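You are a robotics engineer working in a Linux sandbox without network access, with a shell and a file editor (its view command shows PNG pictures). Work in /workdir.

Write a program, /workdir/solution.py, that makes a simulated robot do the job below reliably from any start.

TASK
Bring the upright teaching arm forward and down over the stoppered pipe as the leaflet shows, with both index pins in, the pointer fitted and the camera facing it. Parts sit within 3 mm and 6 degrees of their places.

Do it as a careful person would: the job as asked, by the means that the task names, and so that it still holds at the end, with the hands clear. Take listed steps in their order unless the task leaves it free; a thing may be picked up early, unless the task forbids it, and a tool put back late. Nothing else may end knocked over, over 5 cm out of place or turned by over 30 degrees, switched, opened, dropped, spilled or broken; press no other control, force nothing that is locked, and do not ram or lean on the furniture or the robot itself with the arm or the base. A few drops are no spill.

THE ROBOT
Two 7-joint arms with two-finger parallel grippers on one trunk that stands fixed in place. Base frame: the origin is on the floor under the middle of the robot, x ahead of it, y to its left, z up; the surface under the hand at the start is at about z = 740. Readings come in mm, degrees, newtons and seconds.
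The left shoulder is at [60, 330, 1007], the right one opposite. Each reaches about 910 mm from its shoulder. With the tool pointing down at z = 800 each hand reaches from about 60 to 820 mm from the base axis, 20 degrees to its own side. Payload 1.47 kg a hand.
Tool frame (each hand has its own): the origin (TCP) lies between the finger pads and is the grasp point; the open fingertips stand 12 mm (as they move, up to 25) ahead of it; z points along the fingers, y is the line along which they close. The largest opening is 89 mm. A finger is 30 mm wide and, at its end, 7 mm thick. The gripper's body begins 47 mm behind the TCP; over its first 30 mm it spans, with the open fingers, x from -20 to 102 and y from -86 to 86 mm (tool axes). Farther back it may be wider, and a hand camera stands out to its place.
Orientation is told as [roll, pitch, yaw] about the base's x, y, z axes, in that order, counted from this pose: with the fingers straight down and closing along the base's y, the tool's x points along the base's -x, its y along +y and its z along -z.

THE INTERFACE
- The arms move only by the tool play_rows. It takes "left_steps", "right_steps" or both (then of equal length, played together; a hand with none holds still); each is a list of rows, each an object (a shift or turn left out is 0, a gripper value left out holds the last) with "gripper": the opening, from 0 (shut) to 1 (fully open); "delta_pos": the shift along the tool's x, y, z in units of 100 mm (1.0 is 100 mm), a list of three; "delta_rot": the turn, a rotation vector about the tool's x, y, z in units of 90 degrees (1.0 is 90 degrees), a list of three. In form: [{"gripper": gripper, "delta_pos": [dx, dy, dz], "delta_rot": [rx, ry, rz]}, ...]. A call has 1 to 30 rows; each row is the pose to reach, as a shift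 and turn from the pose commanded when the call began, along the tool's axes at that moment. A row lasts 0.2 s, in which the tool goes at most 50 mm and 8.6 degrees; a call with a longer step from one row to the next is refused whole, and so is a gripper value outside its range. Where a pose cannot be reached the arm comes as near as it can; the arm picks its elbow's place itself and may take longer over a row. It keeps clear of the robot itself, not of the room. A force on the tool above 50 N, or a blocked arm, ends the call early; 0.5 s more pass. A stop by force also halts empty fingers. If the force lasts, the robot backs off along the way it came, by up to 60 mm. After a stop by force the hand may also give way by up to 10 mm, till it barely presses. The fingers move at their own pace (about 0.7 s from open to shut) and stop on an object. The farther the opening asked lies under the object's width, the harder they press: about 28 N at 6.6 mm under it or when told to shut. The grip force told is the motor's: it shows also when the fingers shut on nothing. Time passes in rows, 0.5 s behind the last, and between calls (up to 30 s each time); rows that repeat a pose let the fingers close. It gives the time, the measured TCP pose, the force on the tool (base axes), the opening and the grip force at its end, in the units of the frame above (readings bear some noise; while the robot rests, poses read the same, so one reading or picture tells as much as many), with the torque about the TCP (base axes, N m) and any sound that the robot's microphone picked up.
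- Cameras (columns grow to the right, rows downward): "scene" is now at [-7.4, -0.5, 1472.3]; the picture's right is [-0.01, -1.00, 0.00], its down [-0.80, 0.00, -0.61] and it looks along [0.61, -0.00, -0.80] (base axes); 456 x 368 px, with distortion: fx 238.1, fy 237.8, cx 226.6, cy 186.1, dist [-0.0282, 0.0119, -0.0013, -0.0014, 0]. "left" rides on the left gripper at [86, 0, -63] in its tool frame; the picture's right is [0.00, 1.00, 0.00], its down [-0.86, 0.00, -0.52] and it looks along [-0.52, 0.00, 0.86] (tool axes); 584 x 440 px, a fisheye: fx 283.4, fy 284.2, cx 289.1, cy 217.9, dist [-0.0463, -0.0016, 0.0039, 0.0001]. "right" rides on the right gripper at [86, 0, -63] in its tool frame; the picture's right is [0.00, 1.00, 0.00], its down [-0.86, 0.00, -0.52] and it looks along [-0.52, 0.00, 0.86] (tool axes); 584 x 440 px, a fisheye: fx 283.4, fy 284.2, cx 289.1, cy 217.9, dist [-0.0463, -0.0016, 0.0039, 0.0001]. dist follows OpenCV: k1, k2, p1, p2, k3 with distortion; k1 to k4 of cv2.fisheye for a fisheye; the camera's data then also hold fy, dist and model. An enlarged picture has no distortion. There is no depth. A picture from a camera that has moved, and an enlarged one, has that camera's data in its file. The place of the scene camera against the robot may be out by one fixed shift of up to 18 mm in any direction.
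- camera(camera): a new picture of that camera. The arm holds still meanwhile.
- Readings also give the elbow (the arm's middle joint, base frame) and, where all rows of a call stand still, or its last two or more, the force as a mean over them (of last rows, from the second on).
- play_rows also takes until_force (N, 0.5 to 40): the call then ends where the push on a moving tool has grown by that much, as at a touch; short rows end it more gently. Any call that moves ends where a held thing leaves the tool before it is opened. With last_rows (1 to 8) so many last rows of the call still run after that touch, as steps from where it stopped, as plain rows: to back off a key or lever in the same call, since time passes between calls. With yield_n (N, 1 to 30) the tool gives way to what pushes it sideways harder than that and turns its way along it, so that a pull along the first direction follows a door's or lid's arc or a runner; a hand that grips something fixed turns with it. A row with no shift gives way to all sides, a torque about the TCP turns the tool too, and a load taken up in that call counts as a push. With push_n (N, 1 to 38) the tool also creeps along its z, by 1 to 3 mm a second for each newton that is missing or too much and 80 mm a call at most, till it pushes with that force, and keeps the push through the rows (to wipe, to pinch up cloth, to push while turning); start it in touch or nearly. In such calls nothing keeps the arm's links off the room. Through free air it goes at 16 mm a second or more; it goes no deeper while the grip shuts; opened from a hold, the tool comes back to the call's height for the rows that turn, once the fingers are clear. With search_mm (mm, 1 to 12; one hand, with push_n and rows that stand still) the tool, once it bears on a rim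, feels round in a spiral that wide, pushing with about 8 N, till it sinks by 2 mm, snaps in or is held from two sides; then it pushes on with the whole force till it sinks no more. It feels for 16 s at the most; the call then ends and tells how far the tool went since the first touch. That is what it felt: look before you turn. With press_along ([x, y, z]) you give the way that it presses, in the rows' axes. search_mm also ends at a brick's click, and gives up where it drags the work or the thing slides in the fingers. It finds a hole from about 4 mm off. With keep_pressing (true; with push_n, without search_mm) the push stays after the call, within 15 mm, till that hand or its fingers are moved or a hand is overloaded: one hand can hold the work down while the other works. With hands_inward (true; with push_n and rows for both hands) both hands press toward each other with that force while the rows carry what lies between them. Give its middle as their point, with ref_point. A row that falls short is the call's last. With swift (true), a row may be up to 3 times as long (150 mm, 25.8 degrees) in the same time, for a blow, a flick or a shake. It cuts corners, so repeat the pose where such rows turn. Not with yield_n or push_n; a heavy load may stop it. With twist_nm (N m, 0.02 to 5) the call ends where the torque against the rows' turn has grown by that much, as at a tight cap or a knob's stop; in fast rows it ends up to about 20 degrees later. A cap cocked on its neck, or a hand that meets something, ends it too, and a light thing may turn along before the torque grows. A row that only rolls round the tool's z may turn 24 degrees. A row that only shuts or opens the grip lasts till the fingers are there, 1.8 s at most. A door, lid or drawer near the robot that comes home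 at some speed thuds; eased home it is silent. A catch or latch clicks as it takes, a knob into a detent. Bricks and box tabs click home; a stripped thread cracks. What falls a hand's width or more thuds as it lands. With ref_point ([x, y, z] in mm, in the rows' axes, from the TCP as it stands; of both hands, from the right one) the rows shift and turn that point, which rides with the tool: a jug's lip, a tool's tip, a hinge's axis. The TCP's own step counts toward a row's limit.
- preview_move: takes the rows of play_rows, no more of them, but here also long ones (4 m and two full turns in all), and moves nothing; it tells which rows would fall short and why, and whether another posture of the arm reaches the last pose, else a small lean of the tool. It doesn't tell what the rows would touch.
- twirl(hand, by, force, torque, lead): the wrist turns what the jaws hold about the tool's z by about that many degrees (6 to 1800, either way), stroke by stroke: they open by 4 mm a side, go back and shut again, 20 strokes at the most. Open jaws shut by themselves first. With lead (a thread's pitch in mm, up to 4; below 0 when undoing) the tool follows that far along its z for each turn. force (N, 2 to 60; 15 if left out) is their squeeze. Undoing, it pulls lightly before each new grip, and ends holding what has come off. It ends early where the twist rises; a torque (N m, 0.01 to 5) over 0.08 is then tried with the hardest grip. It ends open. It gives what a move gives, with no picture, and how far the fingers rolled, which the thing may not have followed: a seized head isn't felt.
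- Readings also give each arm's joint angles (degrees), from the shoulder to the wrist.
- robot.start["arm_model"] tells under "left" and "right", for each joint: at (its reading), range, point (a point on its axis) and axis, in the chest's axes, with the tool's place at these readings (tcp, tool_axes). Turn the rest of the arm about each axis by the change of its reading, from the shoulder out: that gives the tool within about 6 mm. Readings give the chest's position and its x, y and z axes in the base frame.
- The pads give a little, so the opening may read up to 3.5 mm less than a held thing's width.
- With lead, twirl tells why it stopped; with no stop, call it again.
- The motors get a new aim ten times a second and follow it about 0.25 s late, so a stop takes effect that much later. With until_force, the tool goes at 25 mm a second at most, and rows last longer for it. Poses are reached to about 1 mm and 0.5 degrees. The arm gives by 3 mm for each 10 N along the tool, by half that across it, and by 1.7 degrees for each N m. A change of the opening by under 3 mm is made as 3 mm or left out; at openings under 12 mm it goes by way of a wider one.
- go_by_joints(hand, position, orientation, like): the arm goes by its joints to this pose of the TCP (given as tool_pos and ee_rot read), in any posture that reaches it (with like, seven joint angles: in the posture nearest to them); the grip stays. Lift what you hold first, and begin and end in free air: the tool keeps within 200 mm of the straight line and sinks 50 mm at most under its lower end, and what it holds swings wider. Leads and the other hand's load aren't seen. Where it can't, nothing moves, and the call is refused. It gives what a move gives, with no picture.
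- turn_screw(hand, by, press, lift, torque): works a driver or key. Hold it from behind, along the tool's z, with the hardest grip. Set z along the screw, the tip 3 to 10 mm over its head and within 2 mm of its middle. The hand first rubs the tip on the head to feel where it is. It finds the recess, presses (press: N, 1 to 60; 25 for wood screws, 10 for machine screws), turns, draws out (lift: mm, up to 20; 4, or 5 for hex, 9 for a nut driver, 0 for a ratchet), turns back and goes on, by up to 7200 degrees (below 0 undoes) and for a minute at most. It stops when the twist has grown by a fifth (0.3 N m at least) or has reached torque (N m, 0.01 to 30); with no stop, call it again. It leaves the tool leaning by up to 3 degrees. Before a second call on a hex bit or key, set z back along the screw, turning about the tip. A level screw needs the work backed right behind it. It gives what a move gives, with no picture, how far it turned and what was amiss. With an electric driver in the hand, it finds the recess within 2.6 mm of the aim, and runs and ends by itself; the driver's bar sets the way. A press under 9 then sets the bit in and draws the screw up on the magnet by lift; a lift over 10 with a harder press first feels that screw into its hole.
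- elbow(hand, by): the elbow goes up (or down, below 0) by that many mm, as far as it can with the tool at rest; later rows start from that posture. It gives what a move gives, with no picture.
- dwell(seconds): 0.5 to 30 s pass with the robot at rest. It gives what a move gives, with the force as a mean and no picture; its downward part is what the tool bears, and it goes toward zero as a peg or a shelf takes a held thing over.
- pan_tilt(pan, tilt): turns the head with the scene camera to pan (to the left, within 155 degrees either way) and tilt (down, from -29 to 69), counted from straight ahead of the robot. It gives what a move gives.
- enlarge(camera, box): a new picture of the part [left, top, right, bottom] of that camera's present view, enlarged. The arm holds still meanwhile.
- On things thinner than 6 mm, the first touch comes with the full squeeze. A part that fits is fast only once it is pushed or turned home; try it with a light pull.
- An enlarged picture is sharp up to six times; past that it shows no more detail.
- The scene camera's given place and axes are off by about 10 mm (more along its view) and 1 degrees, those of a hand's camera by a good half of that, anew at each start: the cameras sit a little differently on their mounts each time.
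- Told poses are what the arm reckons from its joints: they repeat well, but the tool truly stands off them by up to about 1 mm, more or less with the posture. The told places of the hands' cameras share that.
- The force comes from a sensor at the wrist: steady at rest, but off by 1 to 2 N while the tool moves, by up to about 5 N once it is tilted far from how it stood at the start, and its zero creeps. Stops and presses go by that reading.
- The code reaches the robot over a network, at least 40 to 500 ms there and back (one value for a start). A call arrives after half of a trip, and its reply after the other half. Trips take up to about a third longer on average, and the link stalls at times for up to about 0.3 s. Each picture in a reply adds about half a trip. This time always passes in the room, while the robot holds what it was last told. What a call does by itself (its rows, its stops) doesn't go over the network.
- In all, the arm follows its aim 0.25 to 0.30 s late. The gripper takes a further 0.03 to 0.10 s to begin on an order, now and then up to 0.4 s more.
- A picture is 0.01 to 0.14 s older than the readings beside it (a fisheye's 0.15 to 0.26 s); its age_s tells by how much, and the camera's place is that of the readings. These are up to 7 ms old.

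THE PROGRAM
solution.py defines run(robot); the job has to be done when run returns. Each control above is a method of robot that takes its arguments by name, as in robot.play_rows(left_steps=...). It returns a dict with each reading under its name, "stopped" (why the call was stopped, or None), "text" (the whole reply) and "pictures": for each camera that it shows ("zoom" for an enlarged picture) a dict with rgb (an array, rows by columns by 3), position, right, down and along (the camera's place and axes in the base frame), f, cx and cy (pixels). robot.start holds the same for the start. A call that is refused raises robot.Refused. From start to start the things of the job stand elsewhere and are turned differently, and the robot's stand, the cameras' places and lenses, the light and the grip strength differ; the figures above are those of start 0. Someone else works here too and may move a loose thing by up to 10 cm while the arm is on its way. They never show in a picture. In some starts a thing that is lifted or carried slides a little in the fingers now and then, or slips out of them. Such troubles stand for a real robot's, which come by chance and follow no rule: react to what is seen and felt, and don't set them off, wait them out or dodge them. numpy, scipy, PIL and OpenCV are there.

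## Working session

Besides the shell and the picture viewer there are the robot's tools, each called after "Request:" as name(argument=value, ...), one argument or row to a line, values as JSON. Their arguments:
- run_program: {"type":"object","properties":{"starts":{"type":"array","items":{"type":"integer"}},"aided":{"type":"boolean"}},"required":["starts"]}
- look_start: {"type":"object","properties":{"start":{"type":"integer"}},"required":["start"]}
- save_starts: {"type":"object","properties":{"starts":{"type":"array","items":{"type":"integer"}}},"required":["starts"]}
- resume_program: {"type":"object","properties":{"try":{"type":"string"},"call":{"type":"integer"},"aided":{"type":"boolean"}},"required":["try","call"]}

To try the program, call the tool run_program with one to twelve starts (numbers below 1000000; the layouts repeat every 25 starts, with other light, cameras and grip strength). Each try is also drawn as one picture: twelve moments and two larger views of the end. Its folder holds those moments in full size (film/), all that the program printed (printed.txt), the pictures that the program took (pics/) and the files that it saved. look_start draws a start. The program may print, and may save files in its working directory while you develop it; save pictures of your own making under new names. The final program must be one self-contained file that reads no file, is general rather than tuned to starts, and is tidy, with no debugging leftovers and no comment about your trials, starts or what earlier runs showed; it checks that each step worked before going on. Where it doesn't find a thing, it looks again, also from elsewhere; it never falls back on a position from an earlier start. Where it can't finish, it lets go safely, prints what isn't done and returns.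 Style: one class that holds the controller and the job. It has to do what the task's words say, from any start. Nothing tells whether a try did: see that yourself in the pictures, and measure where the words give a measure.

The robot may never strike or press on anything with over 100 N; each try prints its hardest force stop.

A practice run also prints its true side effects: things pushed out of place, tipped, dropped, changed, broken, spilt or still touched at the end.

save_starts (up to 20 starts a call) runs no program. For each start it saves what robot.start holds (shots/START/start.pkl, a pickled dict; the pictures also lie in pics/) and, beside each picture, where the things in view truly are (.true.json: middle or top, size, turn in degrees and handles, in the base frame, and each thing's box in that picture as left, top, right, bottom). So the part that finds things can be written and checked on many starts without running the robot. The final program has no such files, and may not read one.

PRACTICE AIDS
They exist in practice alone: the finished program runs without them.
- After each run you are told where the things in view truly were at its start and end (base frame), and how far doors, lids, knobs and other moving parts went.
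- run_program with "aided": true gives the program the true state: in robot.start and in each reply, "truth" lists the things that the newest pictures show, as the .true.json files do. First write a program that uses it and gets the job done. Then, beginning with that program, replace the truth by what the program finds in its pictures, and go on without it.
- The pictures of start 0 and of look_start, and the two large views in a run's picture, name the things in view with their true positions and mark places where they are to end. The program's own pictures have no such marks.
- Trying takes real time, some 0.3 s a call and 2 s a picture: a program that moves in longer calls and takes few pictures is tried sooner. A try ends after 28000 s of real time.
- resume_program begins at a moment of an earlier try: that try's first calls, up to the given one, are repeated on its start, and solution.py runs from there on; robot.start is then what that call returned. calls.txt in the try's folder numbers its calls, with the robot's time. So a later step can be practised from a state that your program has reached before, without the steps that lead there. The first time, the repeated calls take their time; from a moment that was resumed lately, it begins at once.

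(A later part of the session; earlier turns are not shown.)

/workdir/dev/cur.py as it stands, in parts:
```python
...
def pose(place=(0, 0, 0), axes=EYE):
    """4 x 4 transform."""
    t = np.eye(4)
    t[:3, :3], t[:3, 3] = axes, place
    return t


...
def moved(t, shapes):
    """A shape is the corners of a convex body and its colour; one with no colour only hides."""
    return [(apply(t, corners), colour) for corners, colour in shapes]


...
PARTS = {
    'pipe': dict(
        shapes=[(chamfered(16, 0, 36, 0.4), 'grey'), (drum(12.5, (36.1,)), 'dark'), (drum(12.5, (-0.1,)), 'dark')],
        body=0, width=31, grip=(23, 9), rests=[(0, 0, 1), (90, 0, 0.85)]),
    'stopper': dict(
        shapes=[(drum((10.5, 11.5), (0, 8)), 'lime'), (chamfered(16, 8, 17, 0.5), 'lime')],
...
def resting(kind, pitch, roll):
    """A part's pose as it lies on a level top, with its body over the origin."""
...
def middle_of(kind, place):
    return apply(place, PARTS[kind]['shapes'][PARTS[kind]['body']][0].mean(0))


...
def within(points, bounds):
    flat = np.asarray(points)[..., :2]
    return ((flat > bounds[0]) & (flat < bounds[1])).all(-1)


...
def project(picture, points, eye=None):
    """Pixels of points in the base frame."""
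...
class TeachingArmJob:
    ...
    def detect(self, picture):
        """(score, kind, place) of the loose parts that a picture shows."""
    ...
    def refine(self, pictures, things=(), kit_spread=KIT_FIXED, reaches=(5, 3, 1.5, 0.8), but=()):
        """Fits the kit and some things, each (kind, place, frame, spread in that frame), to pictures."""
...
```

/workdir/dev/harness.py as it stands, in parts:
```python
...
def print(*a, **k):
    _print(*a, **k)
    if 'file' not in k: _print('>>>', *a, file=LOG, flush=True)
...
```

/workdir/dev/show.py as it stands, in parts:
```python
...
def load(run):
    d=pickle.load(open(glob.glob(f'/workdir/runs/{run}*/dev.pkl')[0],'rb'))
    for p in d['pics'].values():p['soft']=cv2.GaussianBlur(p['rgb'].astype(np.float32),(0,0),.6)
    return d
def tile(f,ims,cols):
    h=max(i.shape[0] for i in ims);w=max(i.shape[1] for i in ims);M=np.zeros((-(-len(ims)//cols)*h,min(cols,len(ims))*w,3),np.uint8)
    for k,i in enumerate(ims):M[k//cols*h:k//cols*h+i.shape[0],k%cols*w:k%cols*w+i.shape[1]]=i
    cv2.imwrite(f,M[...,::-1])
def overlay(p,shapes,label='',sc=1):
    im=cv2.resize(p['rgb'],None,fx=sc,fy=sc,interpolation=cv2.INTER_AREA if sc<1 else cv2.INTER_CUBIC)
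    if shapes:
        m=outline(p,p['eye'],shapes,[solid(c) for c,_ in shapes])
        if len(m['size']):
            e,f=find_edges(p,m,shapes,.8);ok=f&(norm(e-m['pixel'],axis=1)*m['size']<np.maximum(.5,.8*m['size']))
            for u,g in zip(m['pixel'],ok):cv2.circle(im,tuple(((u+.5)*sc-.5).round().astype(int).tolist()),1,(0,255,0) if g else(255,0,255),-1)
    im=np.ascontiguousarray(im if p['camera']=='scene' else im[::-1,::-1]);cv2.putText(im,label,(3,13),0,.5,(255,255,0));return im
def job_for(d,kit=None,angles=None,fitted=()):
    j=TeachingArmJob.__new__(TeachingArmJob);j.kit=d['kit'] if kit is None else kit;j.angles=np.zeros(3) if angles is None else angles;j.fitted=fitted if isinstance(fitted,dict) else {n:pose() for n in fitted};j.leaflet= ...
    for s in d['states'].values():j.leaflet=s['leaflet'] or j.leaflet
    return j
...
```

```bash
cd /workdir && cat dev/sm.sh dev/lg.sh; grep -v '^  fit.*best' runs/027_start7/log.txt | sed -n '/STEP install stopper/,$p' | cut -c1-230 | head -70
```

```text
#!/bin/bash
# sm.sh RUN [FROM] [TO]: compact summary (no moves, last fit of each picture set only)
f=$(ls /workdir/runs/$1*/log.txt | head -1)
awk -v a="${2:-STEP}" -v b="$3" 'index($0,a){on=1} b!="" && on && index($0,b){exit} on' $f | grep -vE "^  #.*(op [0-9.]+ J \[[^]]*\] (dJ[0-9]+)? *$)" | sed -E 's/ +/ /g; s/\[ /[/g; s/ J \[[^]]*\]//; s/array//g; s/[()]//g; s/\.0\b//g; s/stopped in row ([0-9]+) [a-z ]+: the force on the tool changed.*/TOUCH\1/; s/.until_force.: /uf/; s/, / /g; s/\.( |\])/\1/g; s/-0( |\])/0\1/g' | awk '{k=$2 $3} /^ fit/{ if (k!=pk && p!="") print p; p=$0; pk=k; next} {if(p!="")print p; p=""; pk=""; print} END{if(p!="")print p}' | cut -c1-${4:-170}
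#!/bin/bash
# lg.sh RUN FROM TO : log between STEP patterns, compact
f=$(ls /workdir/runs/$1*/log.txt | head -1)
awk -v a="$2" -v b="$3" 'index($0,a){on=1} b!="" && on && index($0,b){exit} on' $f | sed -E 's/ +/ /g; s/\[ /[/g; s/ J \[[^]]*\]//; s/array//g; s/stopped in row ([0-9]+) \([a-z ]+\): the force on the tool changed.*/TOUCH\1/; s/.until_force.: /uf/' | cut -c1-${4:-190}
STEP install stopper call 78
  pick stopper ('left', (array([ 1. ,  0.3, -0. ]), 7, 0), 54) 0.5s
  #79 t114 go l 0  [568.2 -84.3 848.4] [  0.   4. -74.] F [-0.1  0.3  0.2] op 39.5 J [47, 47, -11, 67, 6, 69, 143] dJ2  
  #80 t115 go l 0  [476.3 -36.9 839.3] [  0.   7. -75.] F [0.2 0.3 0.5] op 39.5 J [51, 29, -10, 99, 1, 58, 147] dJ0  
  #81 t116 pl l 1  [476.2 -36.9 838.4] [  0.   7. -75.] F [-0.1  0.3  0. ] op 53.6 J [51, 29, -10, 99, 1, 58, 147]   
  fit6 examine [82] ['stopper', array([ 0.1, -0.2, -0. ,  0. ,  0. ,  0. ])] share [88.9  0.   0.   0.   0. ]
  examine stopper (array([475.1, -26.4, 749.1]), array([ 0., -0.,  1.]), array([0., 1., 0.])) TRUE [([475.0, -27.0, 748.0], 42.0, 0)]
  #83 t118 pl l 3  [477.  -33.2 818.5] [  0.   7. -75.] F [0.  0.2 0.6] op 53.6 J [51, 30, -10, 101, 2, 55, 146]   
  #84 t121 pl l 13 {'until_force': 6} [476.2 -27.7 773.5] [  0.   7. -75.] F [0.  0.  0.2] op 53.6 J [50, 34, -10, 103, 2, 49, 146]   
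  #85 t122 pl l 1  [476.2 -27.7 773.5] [  0.   7. -75.] F [-0.2 -0.1  0.4] op 36.9 J [50, 34, -10, 103, 2, 49, 146]   
  #86 t123 pl l 1  [476.2 -27.7 773.6] [  0.   7. -75.] F [-0.4  0.2  0.1] op 32.0 J [50, 34, -10, 103, 2, 49, 146]   
  #87 t125 pl l 8  [476.2 -27.8 829. ] [  0.   7. -75.] F [-0.3  0.2  0.1] op 32.0 J [51, 28, -10, 102, 1, 56, 146]   
  #88 t127 go l 0  [549.  -64.8 914.1] [  -0.    6. -105.] F [0.2 0.5 0. ] op 32.0 J [48, 37, -10, 74, 1, 72, 114] dJ1  
  #89 t128 go l 0  [575.4 -75.2 969.8] [   1.    6. -123.] F [-2.1  0.2  1.9] op 0.0 J [46, 41, -11, 59, 1, 80, 96] dJ13 stopped (left hand): the held thing left the tool; the commanded pose is now the measured one heard: thud
>>> Trying again: the stopper slipped out of the fingers.
  pick stopper ('left', (array([ 0.3, -1. , -0. ]), 0, -4), 38) 1.5s
  #91 t132 go l 0  [574.6 -82.4 850.8] [  -0.    0. -165.] F [0.4 0.5 0.3] op 0.0 J [45, 45, -9, 72, 7, 64, 50] dJ1  
  #92 t133 pl l 1  [574.6 -82.4 850.8] [  -0.    0. -165.] F [0.5 0.3 0.4] op 38.0 J [45, 45, -9, 72, 7, 64, 50]   
  fit7 examine [93] ['stopper', array([ 1.7, -0. , -0. ,  0. ,  0. , -0. ])] share [34.9  0.   0.   0.   0. ]
  examine stopper (array([580.1, -75.1, 761.2]), array([ 0., -0.,  1.]), array([0., 1., 0.])) TRUE [([575.0, -76.0, 760.0], 144.0, 180)]
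  #94 t134 pl l 3  [576.9 -76.5 831.2] [  -0.    0. -165.] F [ 0.1 -0.2  0.5] op 38.0 J [44, 46, -9, 74, 7, 61, 50]   
  #95 t138 pl l 13 {'until_force': 6} [576.8 -75.9 786. ] [  -0.    0. -165.] F [0.2 0.3 0.3] op 38.0 J [44, 49, -8, 75, 7, 56, 49]   
  #96 t138 pl l 1  [576.9 -75.9 786.3] [  -0.    0. -165.] F [0.2 0.3 0.4] op 38.0 J [44, 49, -8, 75, 7, 56, 49]   
  #97 t140 pl l 1  [576.9 -75.9 786.2] [  -0.    0. -165.] F [0.1 0.3 0.4] op 23.9 J [44, 49, -8, 75, 7, 56, 49]   
  #98 t141 pl l 1  [576.8 -75.9 786.2] [  -0.    0. -165.] F [0.1 0.1 0.4] op 37.7 J [44, 49, -8, 75, 7, 56, 49]   
  #99 t142 pl l 6  [575.1 -81.8 850.8] [  -0.    0. -165.] F [-0.2  0.   0.5] op 37.7 J [44, 45, -8, 72, 6, 64, 50]   
>>> Trying again: the fingers missed the stopper.
  pick stopper ('left', (array([ 0.3, -1. , -0. ]), 0, -4), 38) 1.3s
  #101 t145 go l 0  [575.8 -77.2 850.8] [  -0.    0. -165.] F [ 0.3 -0.1  0.4] op 37.7 J [44, 44, -8, 73, 6, 64, 50] dJ2  
  fit8 examine [103] ['stopper', array([ 1.3, -0.5, -0. ,  0. , -0. ,  0. ])] share [32.3  0.   0.   0.   0. ]
  examine stopper (array([580. , -75.8, 761.2]), array([-0., -0.,  1.]), array([-0.,  1.,  0.])) TRUE [([575.0, -76.0, 760.0], 144.0, 180)]
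  #104 t148 pl l 3  [576.7 -77.2 830.6] [  -0.    0. -165.] F [0.4 0.  0.1] op 37.7 J [44, 46, -8, 74, 7, 61, 50]   
  #105 t151 pl l 13 {'until_force': 6} [577.2 -76.4 785.8] [  -0.    0. -165.] F [ 0.  -0.2  0.2] op 37.7 J [44, 49, -8, 75, 7, 56, 50]   
  #106 t152 pl l 1  [577.2 -76.4 786.1] [  -0.    0. -165.] F [-0.3  0.1  0.1] op 37.7 J [44, 49, -8, 75, 7, 56, 50]   
  #107 t153 pl l 1  [577.2 -76.4 786.1] [  -0.    0. -165.] F [-0.3 -0.1  0.1] op 23.9 J [44, 49, -8, 75, 7, 56, 50]   
  #108 t154 pl l 1  [577.2 -76.4 786. ] [  -0.    0. -165.] F [-0.1 -0.3 -0.1] op 37.7 J [44, 49, -8, 75, 7, 56, 50]   
  #109 t156 pl l 6  [575.8 -77.  851.4] [  -0.    0. -165.] F [-0.3  0.   0. ] op 37.7 J [44, 44, -8, 73, 6, 64, 50]   
>>> Trying again: the fingers missed the stopper.
  pick stopper ('left', (array([ 0.3, -1. , -0. ]), 0, -4), 38) 1.6s
  #111 t158 go l 0  [576.  -78.1 851.2] [  -0.    0. -165.] F [-0.1 -0.2  0. ] op 37.7 J [44, 44, -8, 72, 6, 64, 50] dJ2  
  fit9 examine [113] ['stopper', array([ 1.7,  0. , -0. ,  0. ,  0. ,  0. ])] share [35.5  0.   0.   0.   0. ]
  examine stopper (array([580.3, -76.1, 761.2]), array([ 0., -0.,  1.]), array([0., 1., 0.])) TRUE [([575.0, -77.0, 760.0], 144.0, 180)]
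  #114 t161 pl l 3  [577.1 -76.8 831.2] [  -0.    0. -165.] F [0.3 0.  0.5] op 37.7 J [44, 46, -8, 74, 6, 61, 50]   
  #115 t164 pl l 13 {'until_force': 6} [576.7 -77.  785.7] [  -0.    0. -165.] F [0.6 0.  0.2] op 37.7 J [43, 49, -7, 75, 7, 56, 50]   
  #116 t165 pl l 1  [576.8 -77.1 786.1] [  -0.    0. -165.] F [ 0.4 -0.2  0.2] op 37.7 J [43, 49, -7, 75, 7, 56, 50]   
  #117 t166 pl l 1  [576.8 -77.1 786.4] [  -0.    0. -165.] F [0.7 0.  0.5] op 23.9 J [43, 49, -7, 75, 7, 56, 50]   
  #118 t168 pl l 1  [576.8 -77.1 786.4] [  -0.    0. -165.] F [ 0.6 -0.2  0. ] op 37.7 J [43, 49, -7, 75, 7, 56, 50]   
  #119 t169 pl l 6  [575.8 -77.9 850.9] [  -0.    0. -165.] F [0.3 0.  0.2] op 37.7 J [44, 44, -8, 73, 6, 64, 50]   
>>> Trying again: the fingers missed the stopper.
  pick stopper ('left', (array([ 0.3, -1. , -0. ]), 0, -8), 38) 1.4s
  #121 t172 go l 0  [572.5 -78.8 850.7] [  -0.    0. -165.] F [0.4 0.  0.3] op 37.7 J [44, 44, -8, 74, 6, 63, 51] dJ2  
  fit10 examine [123] ['stopper', array([ 1.6,  0.2, -0. ,  0. ,  0. , -0. ])] share [37.1  0.   0.   0.   0. ]
  examine stopper (array([580.4, -76.5, 761.2]), array([ 0., -0.,  1.]), array([0., 1., 0.])) TRUE [([575.0, -78.0, 761.0], 144.0, 179)]
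  #124 t174 pl l 3  [572.7 -79.1 830.8] [  -0.    0. -165.] F [0.2 0.2 0.1] op 37.7 J [44, 45, -8, 74, 6, 61, 50]   
  #125 t178 pl l 13 {'until_force': 6} [573.2 -78.5 786.1] [  -0.    0. -165.] F [-0.1  0.   0.4] op 37.7 J [44, 49, -7, 76, 6, 56, 50]   
  #126 t178 pl l 1  [573.3 -78.5 786.3] [  -0.    0. -165.] F [-0.1 -0.2  0.3] op 37.7 J [44, 49, -7, 76, 6, 56, 50]   
  #127 t179 pl l 1  [573.3 -78.5 786.2] [  -0.    0. -165.] F [-0.4  0.1  0.2] op 23.9 J [44, 49, -7, 76, 6, 56, 50]   
  #128 t180 pl l 1  [573.3 -78.5 786.2] [  -0.    0. -165.] F [0.  0.1 0.1] op 37.7 J [44, 49, -7, 76, 6, 56, 50]   
  #129 t182 pl l 6  [572.2 -79.  851.4] [  -0.    0. -165.] F [ 0.  -0.5 -0.1] op 37.7 J [44, 44, -7, 74, 6, 63, 51]   
>>> Trying again: the fingers missed the stopper.
  pick stopper ('left', (array([ 0.3, -1. , -0. ]), 0, -4), 38) 1.5s
  #131 t185 go l 0  [575.4 -79.3 851.6] [  -0.    0. -165.] F [ 0.2 -0.6 -0.5] op 37.7 J [43, 44, -7, 72, 6, 64, 51] dJ3  
  fit11 examine [133] ['stopper', array([ 1.7,  0. , -0. ,  0. ,  0. ,  0. ])] share [37.1  0.   0.   0.   0. ]
  examine stopper (array([580.6, -77.4, 761.2]), array([ 0., -0.,  1.]), array([0., 1., 0.])) TRUE [([575.0, -78.0, 760.0], 144.0, 180)]
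  #134 t188 pl l 3  [577.  -78.4 830.8] [  -0.    0. -165.] F [0.1 0.  0.1] op 37.7 J [43, 46, -7, 73, 6, 61, 50]   
  #135 t191 pl l 13 {'until_force': 6} [577.3 -78.6 786.3] [  -0.    0. -165.] F [-0.1  0.   0.1] op 37.7 J [44, 49, -9, 75, 8, 57, 49]   
  #136 t192 pl l 1  [577.3 -78.6 786.5] [  -0.    0. -165.] F [-0.1  0.3  0.3] op 37.7 J [44, 49, -9, 75, 8, 57, 49]   
  #137 t193 pl l 1  [577.3 -78.6 786.5] [  -0.    0. -165.] F [0.4 0.2 0.4] op 23.9 J [44, 49, -9, 75, 8, 57, 49]   
  #138 t194 pl l 1  [577.3 -78.6 786.5] [  -0.    0. -165.] F [-0.1 -0.2  0.1] op 37.7 J [44, 49, -9, 75, 8, 57, 49]   
  #139 t195 pl l 6  [575.7 -79.3 851.2] [  -0.    0. -165.] F [ 0.6 -0.1 -0.2] op 37.7 J [44, 44, -9, 72, 7, 64, 50]   
```

```bash
cd /workdir && sed -n '/rough kit/,$p' runs/027_start36/log.txt | grep -v ' go [lr] ' | cut -c1-230 | head -70
```

```text
rough kit [616.4 153.7 740.    0.    0.   -0.1] leaflet [ 115. -110.    0.    0.    0.   -6.]
kit [623.24 160.23 740.41   0.     0.     0.09] mounts [ 5.78  4.42  0.89 -0.44  0.18  0.67] [-6.47  3.38  3.78 -0.54 -0.04  0.2 ]
  loose 0.75 pointer [ 562.  -174.4  838.4] [0. 0. 1.]
  loose 0.74 pipe [425.3 275.3 758.5] [0. 0. 1.]
  loose 0.72 pin [461.3  96.6 748.6] [-1.  0.  0.]
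  loose 0.67 pin [550.4 240.6 748.6] [-1.  -0.3  0. ]
  loose 0.55 stopper [688.2 406.6 752.9] [0. 0. 1.]
  loose 0.51 camera [ 401.9 -137.6  800.4] [0. 0. 1.]
  loose 0.38 camera [651.9   1.9 812.4] [0. 0. 1.]
  loose 0.35 camera [ 544.2 -160.6  753.2] [-0.5  0.9  0. ]
STEP install pipe call 58
  pick pipe ('left', (array([ 1., -0., -0.]), -15, 0), 53) 5.1s
  #61 t97 pl l 1  [425.4 294.5 842.3] [ -0. -15. -90.] F [-0.2  0.2 -0.4] op 52.8 J [9, -7, -10, 148, 21, 41, 73]   
  fit0 examine [62] ['pipe', array([ 0. ,  0.8, -0.1, -0.5, -0. ,  0. ])] share [86.9  0.   0.   0.   0. ]
  examine pipe (array([425.2, 276.2, 758.5]), array([-0.,  0.,  1.]), array([ 0.,  1., -0.])) TRUE [([425.0, 275.0, 758.0], -34.0, 0)]
  #63 t99 pl l 3  [424.4 289.9 823.2] [ -0. -15. -90.] F [0.  0.4 0.1] op 52.8 J [10, -4, -10, 149, 24, 38, 71]   
  #64 t102 pl l 13 {'until_force': 6} [424.7 278.1 779.1] [ -0. -15. -90.] F [ 0.   0.4 -0.2] op 52.8 J [12, 4, -8, 149, 32, 30, 65]   
  #65 t103 pl l 1  [424.6 278.2 779.2] [ -0. -15. -90.] F [-0.1  0.1 -0.2] op 35.9 J [12, 4, -8, 149, 32, 30, 65]   
  #66 t104 pl l 1  [424.7 278.2 779.3] [ -0. -15. -90.] F [0.  0.4 0.1] op 31.9 J [12, 4, -8, 149, 32, 30, 65]   
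  #67 t107 pl l 8  [425.4 278.6 834.5] [ -0. -15. -90.] F [-0.3  0.  -0.7] op 31.9 J [10, -6, -9, 148, 23, 39, 74]   
>>> Trying again: the pipe slipped out of the fingers.
  #72 t116 pl l 1  [ 365.8  207.7 1037. ] [ 0. 11.  5.] F [-0.4  0.   0. ] op 88.7 J [32, -21, -12, 124, 1, 86, -153]   
  pick pipe None 5.0s
>>> Trying again: the pipe lies out of reach.
  pick pipe None 4.6s
>>> Trying again: the pipe lies out of reach.
  pick pipe None 4.7s
>>> Trying again: the pipe lies out of reach.
  pick pipe None 4.4s
>>> Trying again: the pipe lies out of reach.
  pick pipe None 4.9s
>>> Giving up: the pipe lies out of reach. Not done: pipe, stopper, upper arm, forearm, wrist, joint angles, shoulder pin, elbow pin, joint angles, pointer, joint angles, camera.
```

View /workdir/runs/027_start7/film.png

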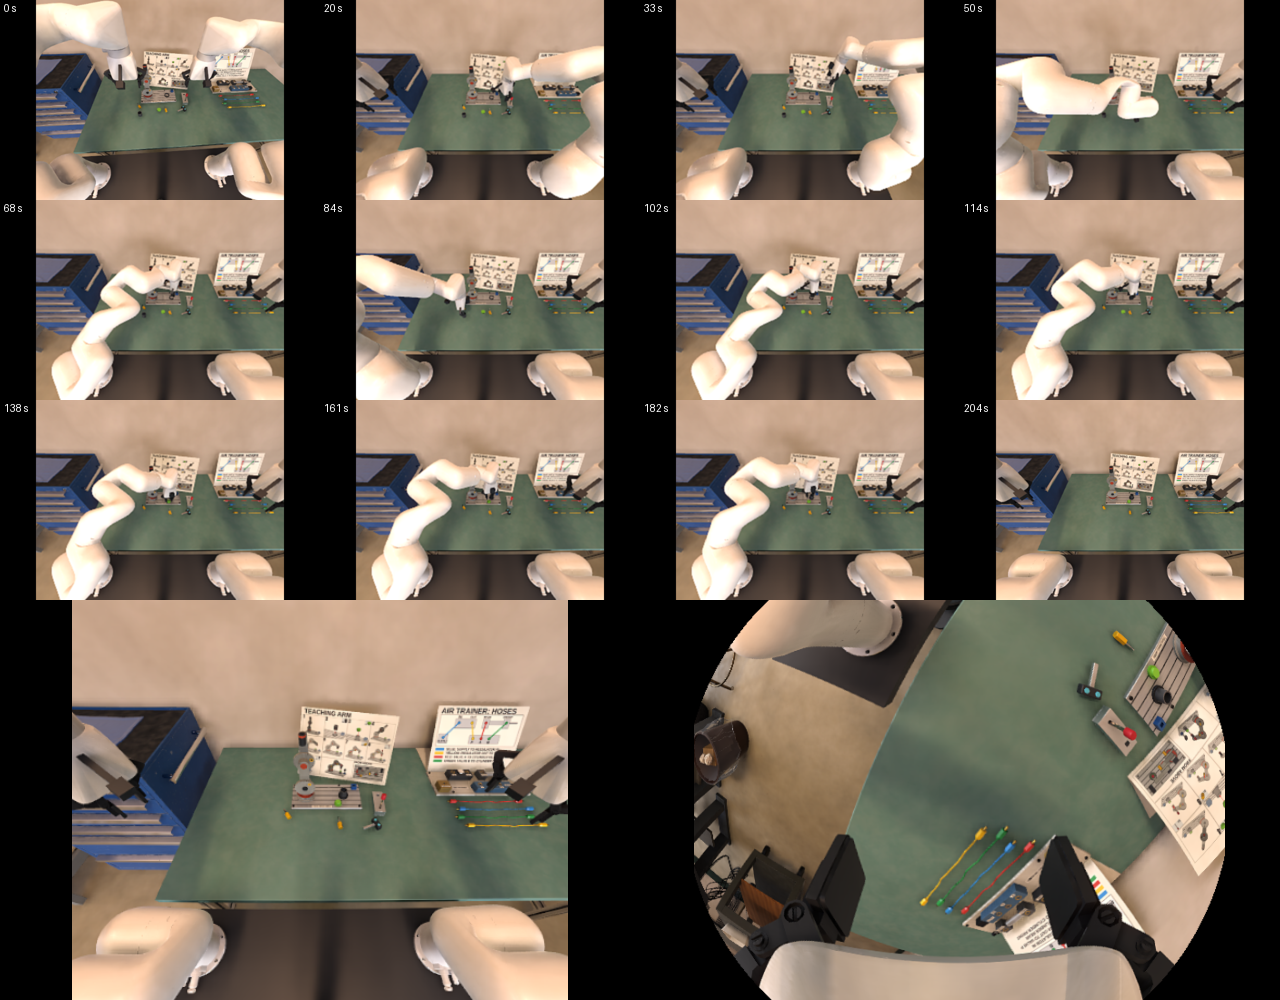

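```bash
cd /workdir && sed -n '/STEP install pipe/,$p' runs/027_start36/log.txt | grep -E ' go [lr] ' | cut -c1-230; cat dev/show.py | head -50; cat dev/t_find.py; ls runs/027_start36/pics | tr '\n' ' '; ls dev
```

```text
  #59 t94 go l 0  [531.4 284.2 934. ] [  0. -13. -88.] F [-0.2  0.  -0.4] op 88.7 J [10, 2, -10, 121, 16, 58, 83] dJ0  
  #60 t95 go l 0  [425.3 294.5 842.6] [ -0. -15. -90.] F [-0.2  0.  -0.6] op 88.7 J [9, -7, -10, 148, 21, 41, 73] dJ0  
  #68 t108 go l 0  [424.9 278.1 890.3] [ -0. -15. -90.] F [-0.5  0.2 -0.4] op 31.9 J [9, -13, -8, 145, 18, 49, 79] dJ1  
  #69 t110 go l 0  [477.6 213.5 890.2] [  0.   2. 162.] F [-0.2 -0.2  0.1] op 0.0 J [18, -2, -2, 133, 0, 47, -2] dJ28 stopped (left hand): the held thing left the tool; the commanded pose is now the measured one heard: thud
  #71 t115 go l 0  [ 365.8  207.8 1037.1] [ 0. 11.  5.] F [-0.6  0.1 -0.3] op 0.0 J [32, -21, -12, 124, 1, 86, -153] dJ2  
  #74 t119 go l 0  [ 547.2  221.8 1009.6] [-4. -4.  5.] F [0.1 0.2 0.2] op 88.7 J [22, 0, -11, 111, 3, 64, -165] dJ1  
  #81 t146 go l 0  [ 430.   330.9 1094. ] [-3. -1. 32.] F [0.2 0.2 0. ] op 88.7 J [12, -23, -11, 119, -2, 81, -146] dJ1  
  #82 t148 go l 0  [ 280.7  399.8 1130.3] [-0. -0. 60.] F [0.  0.4 0. ] op 88.7 J [2, -47, -10, 127, -7, 99, -127] dJ0  
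# usage: show.py run fitindex... (fN) or picture numbers (pN); writes m.png
import sys,pickle,glob
exec(open('/workdir/dev/cur.py').read())
np.set_printoptions(precision=2,suppress=True,linewidth=200)
def load(run):
    d=pickle.load(open(glob.glob(f'/workdir/runs/{run}*/dev.pkl')[0],'rb'))
    for p in d['pics'].values():p['soft']=cv2.GaussianBlur(p['rgb'].astype(np.float32),(0,0),.6)
    return d
def tile(f,ims,cols):
    h=max(i.shape[0] for i in ims);w=max(i.shape[1] for i in ims);M=np.zeros((-(-len(ims)//cols)*h,min(cols,len(ims))*w,3),np.uint8)
    for k,i in enumerate(ims):M[k//cols*h:k//cols*h+i.shape[0],k%cols*w:k%cols*w+i.shape[1]]=i
    cv2.imwrite(f,M[...,::-1])
def overlay(p,shapes,label='',sc=1):
    im=cv2.resize(p['rgb'],None,fx=sc,fy=sc,interpolation=cv2.INTER_AREA if sc<1 else cv2.INTER_CUBIC)
    if shapes:
        m=outline(p,p['eye'],shapes,[solid(c) for c,_ in shapes])
        if len(m['size']):
            e,f=find_edges(p,m,shapes,.8);ok=f&(norm(e-m['pixel'],axis=1)*m['size']<np.maximum(.5,.8*m['size']))
            for u,g in zip(m['pixel'],ok):cv2.circle(im,tuple(((u+.5)*sc-.5).round().astype(int).tolist()),1,(0,255,0) if g else(255,0,255),-1)
    im=np.ascontiguousarray(im if p['camera']=='scene' else im[::-1,::-1]);cv2.putText(im,label,(3,13),0,.5,(255,255,0));return im
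def job_for(d,kit=None,angles=None,fitted=()):
    j=TeachingArmJob.__new__(TeachingArmJob);j.kit=d['kit'] if kit is None else kit;j.angles=np.zeros(3) if angles is None else angles;j.fitted=fitted if isinstance(fitted,dict) else {n:pose() for n in fitted};j.leaflet=[];j.holder=[];j.loose=[]
    for s in d['states'].values():j.leaflet=s['leaflet'] or j.leaflet
    return j
def fit_shapes(d,F,out=None):
    kit,angles,places,_=out or F['out'];j=job_for(d,fitted=F['fitted'])
    return [s for t,pl in zip(F['things'],places) for s in moved(pl,PARTS[t[0]]['shapes'])]+[(c,col if any(F['kit_spread']) else None) for c,col in kit_shapes(kit,angles)]+j.fitted_shapes(kit,angles,F['but'])
if __name__=='__main__':
    ims=[];sc=.75;cols=4
    for a in sys.argv[1:]:
        if a[0]=='s':sc=float(a[1:])
        elif a[0]=='c':cols=int(a[1:])
        elif a[0]=='f':
            F=d['fits'][int(a[1:])]
            ims+=[overlay(d['pics'][n],fit_shapes(d,F),f'{run} {a} {F["who"]} p{n}',sc) for n in F['pics']]
        elif a[0]=='k':ims.append(overlay(d['pics'][int(a[1:])],kit_shapes(d['kit'],np.zeros(3))+[(c,'plain') for c,_ in job_for(d).leaflet],a,sc))
        elif a[0]=='p':ims.append(overlay(d['pics'][int(a[1:])],[],f'{run} {a}',sc))
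        else:run=a;d=load(a)
    tile('/workdir/m.png',ims,cols)
exec(open('/workdir/dev/show.py').read().split("if __name__")[0])
run=sys.argv[1];at=np.array(eval(sys.argv[2]),float);d=load(run);j=job_for(d);ims=[]
for n in map(int,sys.argv[3:]):
    p=d['pics'][n]
    if p['camera']!='scene':p['eye']=p['tool']@d['eye'][p['camera']]
    u=project(p,at)[0];m=colour_masks(p);low=j.open_view(p,15)
    print(n,u,[(round(s,2),k,middle_of(k,pl).round()) for s,k,pl in j.detect(p) if norm(middle_of(k,pl)-at)<60])
    x,y=u.astype(int);h=32;w=np.s_[max(y-h,0):y+h,max(x-h,0):x+h]
    a=np.clip(p['rgb'][w]*1.8,0,255).astype(np.uint8);b=np.dstack([m['dark'][w],m['mat'][w],~low[w]]).astype(np.uint8)*200
    ims.append(np.vstack([cv2.resize(i,(224,224),interpolation=0) for i in (a,b)]))
tile('/workdir/m.png',ims,6)
000_left.json 000_left.png 000_right.json 000_right.png 000_scene.json 000_scene.png 005_zoom.json 005_zoom.png 010_right.json 010_right.png 014_right.json 014_right.png 018_zoom.json 018_zoom.png 023_zoom.json 023_zoom.png 027_right.json 027_right.png 031_zoom.json 031_zoom.png 034_right.json 034_right.png 043_left.json 043_left.png 047_left.json 047_left.png 051_zoom.json 051_zoom.png 056_zoom.json 056_zoom.png 059_left.json 059_left.png 063_zoom.json 063_zoom.png 071_left.json 071_left.png 076_zoom.json 076_zoom.png 086_left.json 086_left.png 090_left.json 090_left.png 093_left.json 093_left.png 094_left.json 094_left.png 096_left.json 096_left.png 097_left.json 097_left.png 099_left.json 099_left.png ba.py
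base.py
brief.py
bundle.py
collect.py
cur.py
e1.py
e2.py
e3.py
e4.py
e5.py
e6.py
e7.py
e8.py
ed.py
eng.py
geo.py
harness.py
he0.pkl
he0b.pkl
k1.py
kin.py
lg.sh
lm.py
o1.py
o2.py
o3.py
o4.py
o5.py
o6.py
show.py
sim.py
sm.sh
src_v1
t_age.py
t_arm.py
t_cal.py
t_det.py
t_dim.py
t_elbow.py
t_find.py
t_kit.py
t_leaf.py
t_pad.py
t_pad2.py
t_self.py
why.py
```

```bash
cd /workdir && export OMP_NUM_THREADS=1; cat dev/why.py; python3 - <<'X'
exec(open('/workdir/dev/show.py').read().split("if __name__")[0])
d=load('027_start36');j=job_for(d)
print(sorted(d['pics']))
for n,p in d['pics'].items():
    if p['camera']=='scene':continue
    p['eye']=p['tool']@d['eye'][p['camera']]
    print(n,p['camera'],[(round(s,2),k,middle_of(k,pl).round().astype(int).tolist(),round(pl[2,2],1)) for s,k,pl in j.detect(p)])
X
python3 dev/show.py 027_start36 s1 c2 p73 p75 p76 p77
```

```text
import sys
exec(open('/workdir/dev/sim.py').read().split("if __name__")[0])
_p=Sim.postures;_ro=Sim.route;_pl=Sim.placings;_g=Sim.grasps
def postures(s,h,g,b):
    r=_p(s,h,g,b);s.np=[(round(c),a.round().tolist()) for c,a,_ in sorted(r,key=lambda o:o[0])][:1];return r
def route(s,h,j,g,p,b):
    r=_ro(s,h,j,g,p,b);print('  route',h,g[0][:3,3],Rotation.from_matrix(g[0][:3,:3]@DOWN).as_euler('xyz',degrees=True),r is not None and len(r[1]),s.np);return r
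def grasps(s,*a):
    r=_g(s,*a);print('  grasps',[(x[0][0].round(1).tolist()[:2],*x[0][1:],x[1]) for x in r[:8]]);return r
Sim.postures=postures;Sim.route=route;Sim.grasps=grasps
print(go(int(sys.argv[1]),int(sys.argv[2]),True))
[4, 8, 11, 15, 19, 22, 25, 28, 35, 38, 41, 45, 48, 51, 58, 62, 70, 73, 76, 77, 78, 79, 80]
8 right [(np.float64(0.6), 'camera', [402, -138, 800], np.float64(1.0)), (np.float64(0.78), 'pipe', [424, 274, 759], np.float64(1.0)), (np.float64(0.46), 'camera', [544, -161, 753], np.float64(0.0)), (np.float64(0.68), 'stopper', [685, 409, 753], np.float64(1.0)), (np.float64(0.81), 'pin', [461, 97, 749], np.float64(0.0)), (np.float64(0.79), 'pin', [550, 241, 749], np.float64(0.0)), (np.float64(0.83), 'pointer', [561, -174, 838], np.float64(1.0))]
11 right [(np.float64(0.62), 'camera', [438, 281, 753], np.float64(0.0)), (np.float64(0.62), 'stopper', [679, 404, 753], np.float64(1.0)), (np.float64(0.7), 'pin', [460, 97, 749], np.float64(0.0)), (np.float64(0.72), 'pin', [550, 240, 749], np.float64(0.0)), (np.float64(0.7), 'pointer', [560, -170, 838], np.float64(1.0))]
15 right []
19 right []
22 right [(np.float64(0.57), 'pin', [458, 97, 749], np.float64(0.0)), (np.float64(0.83), 'pointer', [562, -174, 838], np.float64(1.0))]
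25 right []
28 right [(np.float64(0.5), 'camera', [353, -122, 751], np.float64(0.0)), (np.float64(0.47), 'camera', [652, 2, 812], np.float64(1.0)), (np.float64(0.61), 'stopper', [686, 408, 753], np.float64(1.0)), (np.float64(0.54), 'pin', [460, 96, 749], np.float64(0.0)), (np.float64(0.5), 'pin', [551, 243, 749], np.float64(0.0)), (np.float64(0.82), 'pointer', [562, -174, 838], np.float64(1.0))]
35 left [(np.float64(0.57), 'camera', [403, -138, 800], np.float64(1.0)), (np.float64(0.84), 'pipe', [425, 275, 759], np.float64(1.0)), (np.float64(0.7), 'stopper', [686, 409, 753], np.float64(1.0)), (np.float64(0.69), 'pin', [462, 97, 749], np.float64(0.0)), (np.float64(0.69), 'pin', [551, 241, 749], np.float64(0.0)), (np.float64(0.78), 'pointer', [562, -173, 838], np.float64(1.0))]
38 left [(np.float64(0.79), 'pipe', [424, 274, 759], np.float64(1.0)), (np.float64(0.63), 'stopper', [682, 406, 753], np.float64(1.0)), (np.float64(0.74), 'pin', [461, 97, 749], np.float64(0.0)), (np.float64(0.68), 'pin', [551, 242, 749], np.float64(0.0)), (np.float64(0.72), 'pointer', [562, -174, 838], np.float64(1.0))]
41 left [(np.float64(0.73), 'pin', [553, 241, 749], np.float64(0.0))]
45 left []
48 left [(np.float64(0.54), 'pin', [459, 98, 749], np.float64(0.0)), (np.float64(0.78), 'pointer', [563, -173, 838], np.float64(1.0))]
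51 left []
58 left [(np.float64(0.76), 'pipe', [426, 276, 759], np.float64(1.0)), (np.float64(0.64), 'stopper', [688, 407, 753], np.float64(1.0)), (np.float64(0.71), 'pin', [551, 242, 749], np.float64(0.0)), (np.float64(0.58), 'pin', [461, 99, 749], np.float64(0.0))]
62 left [(np.float64(0.84), 'pipe', [425, 275, 759], np.float64(1.0)), (np.float64(0.81), 'pin', [462, 89, 749], np.float64(0.0))]
70 left [(np.float64(0.55), 'camera', [546, 208, 800], np.float64(1.0)), (np.float64(0.76), 'pin', [552, 243, 749], np.float64(0.0)), (np.float64(0.64), 'pin', [461, 99, 749], np.float64(0.0))]
73 left [(np.float64(0.56), 'camera', [402, -137, 800], np.float64(1.0)), (np.float64(0.52), 'camera', [510, 210, 800], np.float64(1.0)), (np.float64(0.68), 'pin', [462, 98, 749], np.float64(0.0)), (np.float64(0.75), 'pin', [551, 242, 749], np.float64(0.0)), (np.float64(0.74), 'pointer', [562, -172, 838], np.float64(1.0))]
76 left [(np.float64(0.78), 'pipe', [530, 207, 759], np.float64(1.0)), (np.float64(0.81), 'stopper', [687, 411, 753], np.float64(1.0)), (np.float64(0.68), 'pin', [463, 99, 749], np.float64(0.0)), (np.float64(0.8), 'pin', [552, 242, 749], np.float64(0.0))]
77 left [(np.float64(0.78), 'pipe', [530, 207, 759], np.float64(1.0)), (np.float64(0.81), 'stopper', [687, 411, 753], np.float64(1.0)), (np.float64(0.68), 'pin', [463, 99, 749], np.float64(0.0)), (np.float64(0.8), 'pin', [552, 242, 749], np.float64(0.0))]
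78 left [(np.float64(0.78), 'pipe', [530, 207, 759], np.float64(1.0)), (np.float64(0.81), 'stopper', [687, 411, 753], np.float64(1.0)), (np.float64(0.68), 'pin', [463, 99, 749], np.float64(0.0)), (np.float64(0.81), 'pin', [552, 242, 749], np.float64(0.0))]
79 left [(np.float64(0.78), 'pipe', [530, 207, 759], np.float64(1.0)), (np.float64(0.81), 'stopper', [687, 411, 753], np.float64(1.0)), (np.float64(0.68), 'pin', [463, 99, 749], np.float64(0.0)), (np.float64(0.8), 'pin', [552, 242, 749], np.float64(0.0))]
80 left [(np.float64(0.78), 'pipe', [530, 207, 759], np.float64(1.0)), (np.float64(0.81), 'stopper', [687, 411, 753], np.float64(1.0)), (np.float64(0.68), 'pin', [463, 99, 749], np.float64(0.0)), (np.float64(0.8), 'pin', [552, 242, 749], np.float64(0.0))]Traceback (most recent call last):
  File "/workdir/dev/show.py", line 37, in <module>
    elif a[0]=='p':ims.append(overlay(d['pics'][int(a[1:])],[],f'{run} {a}',sc))
                                      ~~~~~~~~~^^^^^^^^^^^^
KeyError: 75
```

```bash
cd /workdir && export OMP_NUM_THREADS=1; python3 dev/show.py 027_start36 s1 c2 p73 p76 p28 p8
```

```text
(no output)
```

View /workdir/m.png

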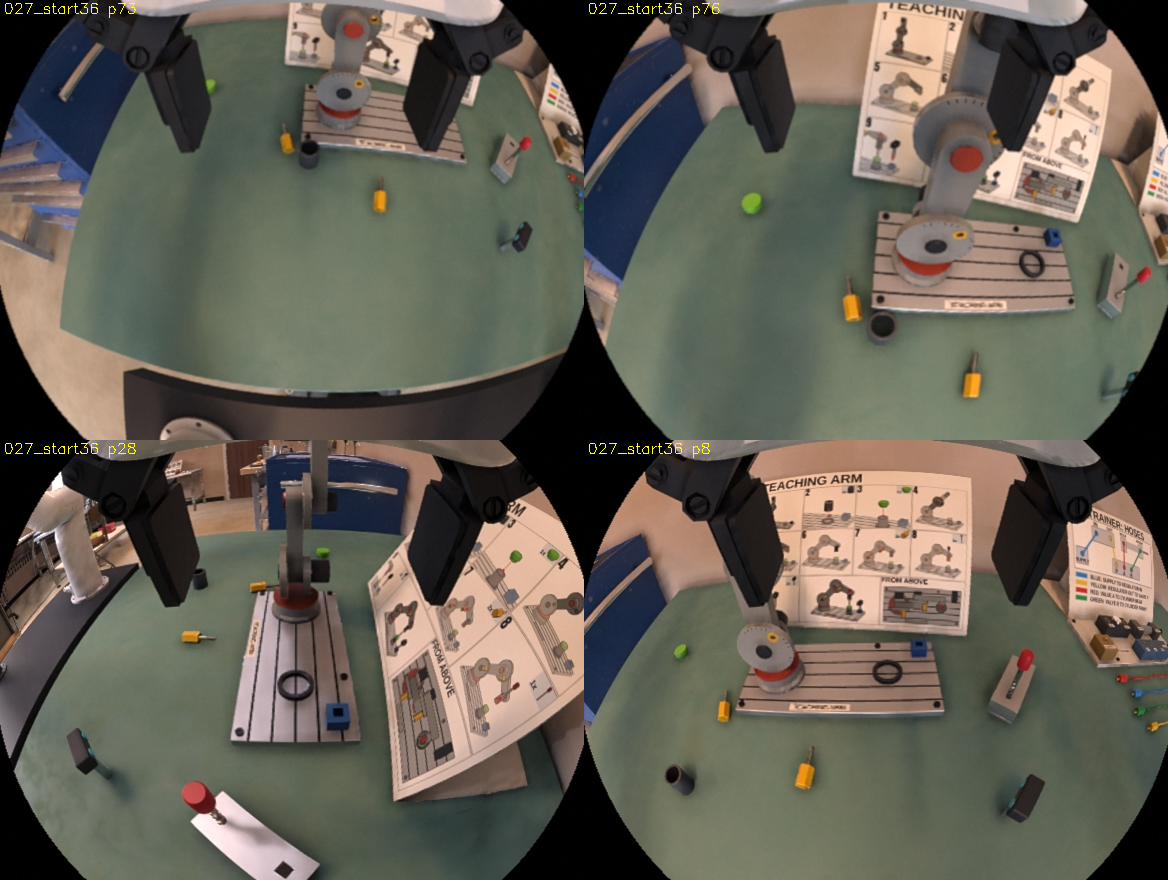

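```bash
cd /workdir && export OMP_NUM_THREADS=1; ls runs | tr '\n' ' '; du -sh runs; python3 - <<'X'
exec(open('/workdir/dev/show.py').read().split("if __name__")[0])
d=load('027_start7')
for t in d['pics'][93]['truth']:print(t)
X
python3 dev/show.py 027_start7 s1 c2 p90 f7
```

```text
001_start0 003_start0 004_start0 005_start0 006_start0 007_start0 008_start0 009_start0 010_start0 011_start1 012_start1 013_start1 014_start1 015_start1 016_start1 017_start1 018_start1 019_start2 020_start9 021_start9 022_start9 023_start9 024_start0 024_start11 024_start3 024_start4 025_start1 025_start2 025_start4 025_start5 026_start10 026_start25 026_start34 026_start6 026_start7 026_start8 027_start28 027_start36 027_start50 027_start59 027_start7 2.9G	runs
{'name': 'index pin', 'centre': [528.0, 136.0, 748.0], 'size': [19.0, 16.0, 56.0], 'yaw': -59.0, 'tilt': 90, 'foot_top_z': [740.0, 756.0]}
{'name': 'index pin', 'centre': [483.0, -80.0, 748.0], 'size': [19.0, 16.0, 56.0], 'yaw': -83.0, 'tilt': 90, 'foot_top_z': [740.0, 756.0]}
{'name': 'practice pipe', 'centre': [624.0, -105.0, 770.0], 'size': [32.0, 30.0, 36.0], 'yaw': 116.0, 'tilt': 0, 'foot_top_z': [752.0, 788.0]}
{'name': 'pipe stopper', 'centre': [575.0, -76.0, 760.0], 'size': [32.0, 32.0, 17.0], 'yaw': 144.0, 'tilt': 180, 'foot_top_z': [752.0, 769.0]}
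{'name': 'mast camera', 'centre': [465.0, -205.0, 752.0], 'size': [24.0, 48.0, 70.0], 'yaw': -68.0, 'tilt': 90, 'foot_top_z': [740.0, 764.0]}
{'name': 'teach pointer', 'centre': [543.0, -249.0, 797.0], 'size': [18.0, 18.0, 105.0], 'yaw': -94.0, 'tilt': 1, 'foot_top_z': [744.0, 849.0]}
{'name': 'teaching upper arm', 'centre': [628.0, 60.0, 896.0], 'handles': [[623.0, 60.0, 877.0]], 'moves': 'turns', 'axis': [1.0, 0.0, 0.0], 'pivot': [623.0, 60.0, 822.0], 'now': -0.0, 'shut_open': [-10.0, 55.0]}
{'name': 'tool holder', 'centre': [576.0, -252.0, 754.0], 'size': [44.0, 110.0, 28.0], 'yaw': -94.0, 'tilt': 0, 'foot_top_z': [740.0, 768.0]}
{'name': 'teaching forearm', 'centre': [657.0, 60.0, 973.0], 'handles': [[655.0, 60.0, 997.0]], 'moves': 'turns', 'axis': [1.0, 0.0, 0.0], 'pivot': [623.0, 60.0, 932.0], 'now': -0.0, 'shut_open': [-10.0, 95.0]}
{'name': 'teaching wrist', 'centre': [627.0, 60.0, 1039.0], 'handles': [[623.0, 60.0, 1052.0]], 'moves': 'turns', 'axis': [1.0, 0.0, 0.0], 'pivot': [623.0, 60.0, 1032.0], 'now': -0.0, 'shut_open': [-10.0, 95.0]}
{'name': 'arm leaflet', 'centre': [829.0, -119.0, 873.0], 'size': [420.0, 193.0, 265.0], 'yaw': -101.0, 'tilt': 0, 'foot_top_z': [740.0, 1005.0]}
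```

View /workdir/m.png

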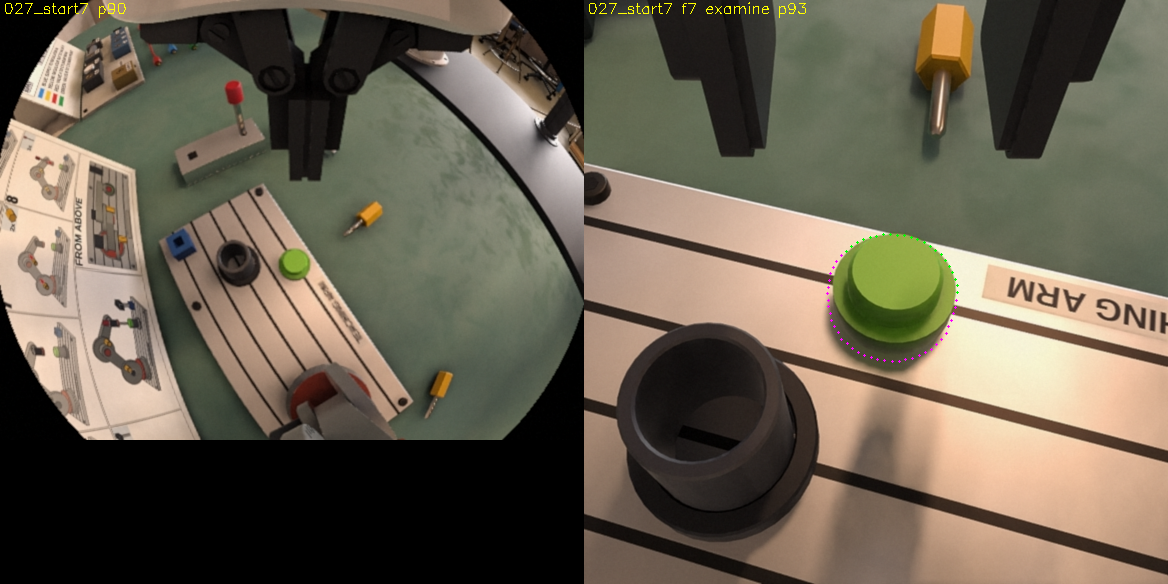

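```bash
cd /workdir && export OMP_NUM_THREADS=1; python3 - <<'X'
exec(open('/workdir/dev/show.py').read().split("if __name__")[0])
d=load('027_start7');j=job_for(d,fitted=['pipe']);p=d['pics'][93]
place=pose((575,-76,d['kit'][2,3]+12))@resting('stopper',180,0)
f=j.refine([p],[('stopper',place,pose(middle_of('stopper',place)),(5,5,.2,.5,.5,0))],reaches=(7,4,2,1));print(f.places[0][:3,3],f.shares)
a=overlay(p,moved(f.places[0],PARTS['stopper']['shapes']),'',3)[600:1200,620:1220]
b=np.clip(overlay(p,[],'',3)[600:1200,620:1220]*1.6,0,255).astype(np.uint8)
tile('m.png',[a,b],2)
X
```

```text
[574.63 -75.55 769.7 ] [0.38 0.   0.   0.   0.  ]
```

View /workdir/m.png

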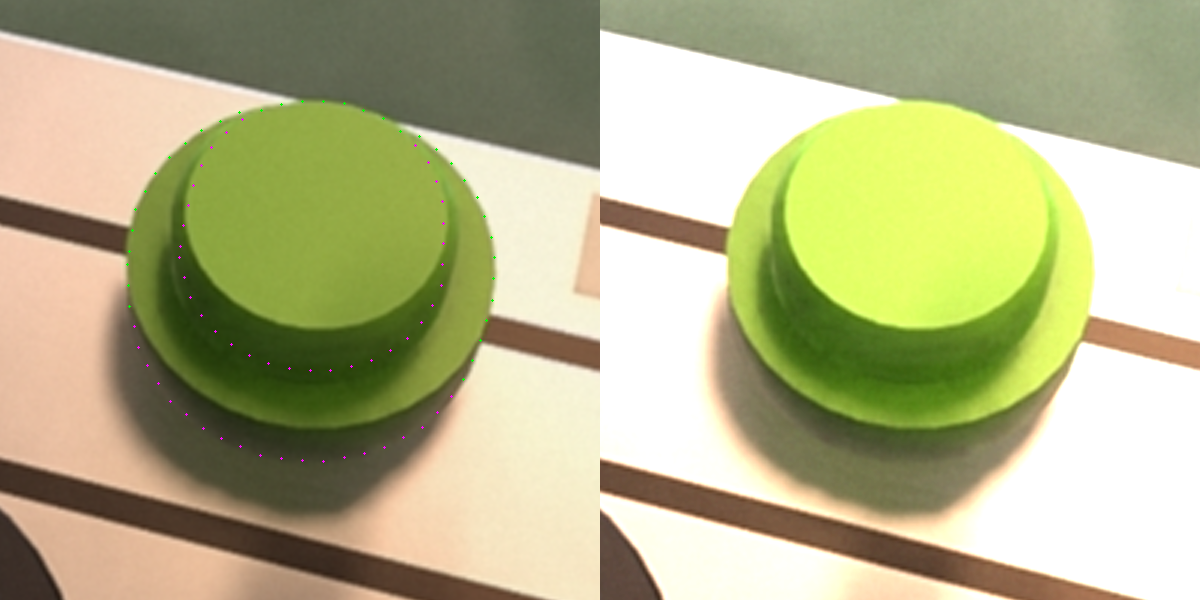

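```bash
cd /workdir && export OMP_NUM_THREADS=1; python3 - <<'X'
exec(open('/workdir/dev/show.py').read().split("if __name__")[0])
ims=[]
for run in ('027_start50','027_start59'):
  d=load(run);c=[]
  for n,p in d['pics'].items():
    if p['camera']=='scene' or p.get('model')=='fisheye':continue
    for t in p['truth']:
        if 'stopper' in t['name']:
            m=np.array(t['centre']);u=project(p,m)
            if within(u,((80,80),(500,500)))[0]:
                v=m-p['eye'][:3,3];s=p['f']/norm(v);el=np.degrees(np.arcsin(-v[2]/norm(v)));c.append((round(el),n,s,u[0],m))
  c.sort(key=lambda a:a[0]);print([(a[0],a[1],round(a[2],1)) for a in c])
  for el,n,s,u,m in c[:2]+c[-4:]:
    p=d['pics'][n];h=24*s;M=np.array([[150/h,0,150-u[0]*150/h],[0,150/h,150-u[1]*150/h]])
    im=np.ascontiguousarray(np.clip(cv2.warpAffine(p['rgb'],M,(300,300),flags=cv2.INTER_CUBIC)*1.3,0,255).astype(np.uint8)[::-1,::-1]);cv2.putText(im,f'p{n} el{el}',(3,13),0,.5,(255,255,0));ims.append(im)
tile('m.png',ims,4)
X
```

```text
[(20, 14, np.float64(1.8)), (32, 40, np.float64(1.8)), (39, 104, np.float64(4.9)), (40, 106, np.float64(5.4)), (41, 351, np.float64(3.3)), (45, 349, np.float64(3.0)), (46, 358, np.float64(3.5)), (54, 91, np.float64(3.9)), (55, 113, np.float64(4.6)), (70, 265, np.float64(2.8)), (72, 257, np.float64(2.2)), (73, 255, np.float64(2.0))]
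[(36, 102, np.float64(4.6)), (36, 104, np.float64(5.0)), (37, 40, np.float64(2.0)), (42, 337, np.float64(3.3)), (45, 335, np.float64(3.0)), (47, 59, np.float64(3.1)), (47, 344, np.float64(3.5)), (52, 111, np.float64(4.6)), (53, 88, np.float64(3.8)), (70, 268, np.float64(2.9)), (73, 258, np.float64(2.0)), (73, 260, np.float64(2.2))]
```

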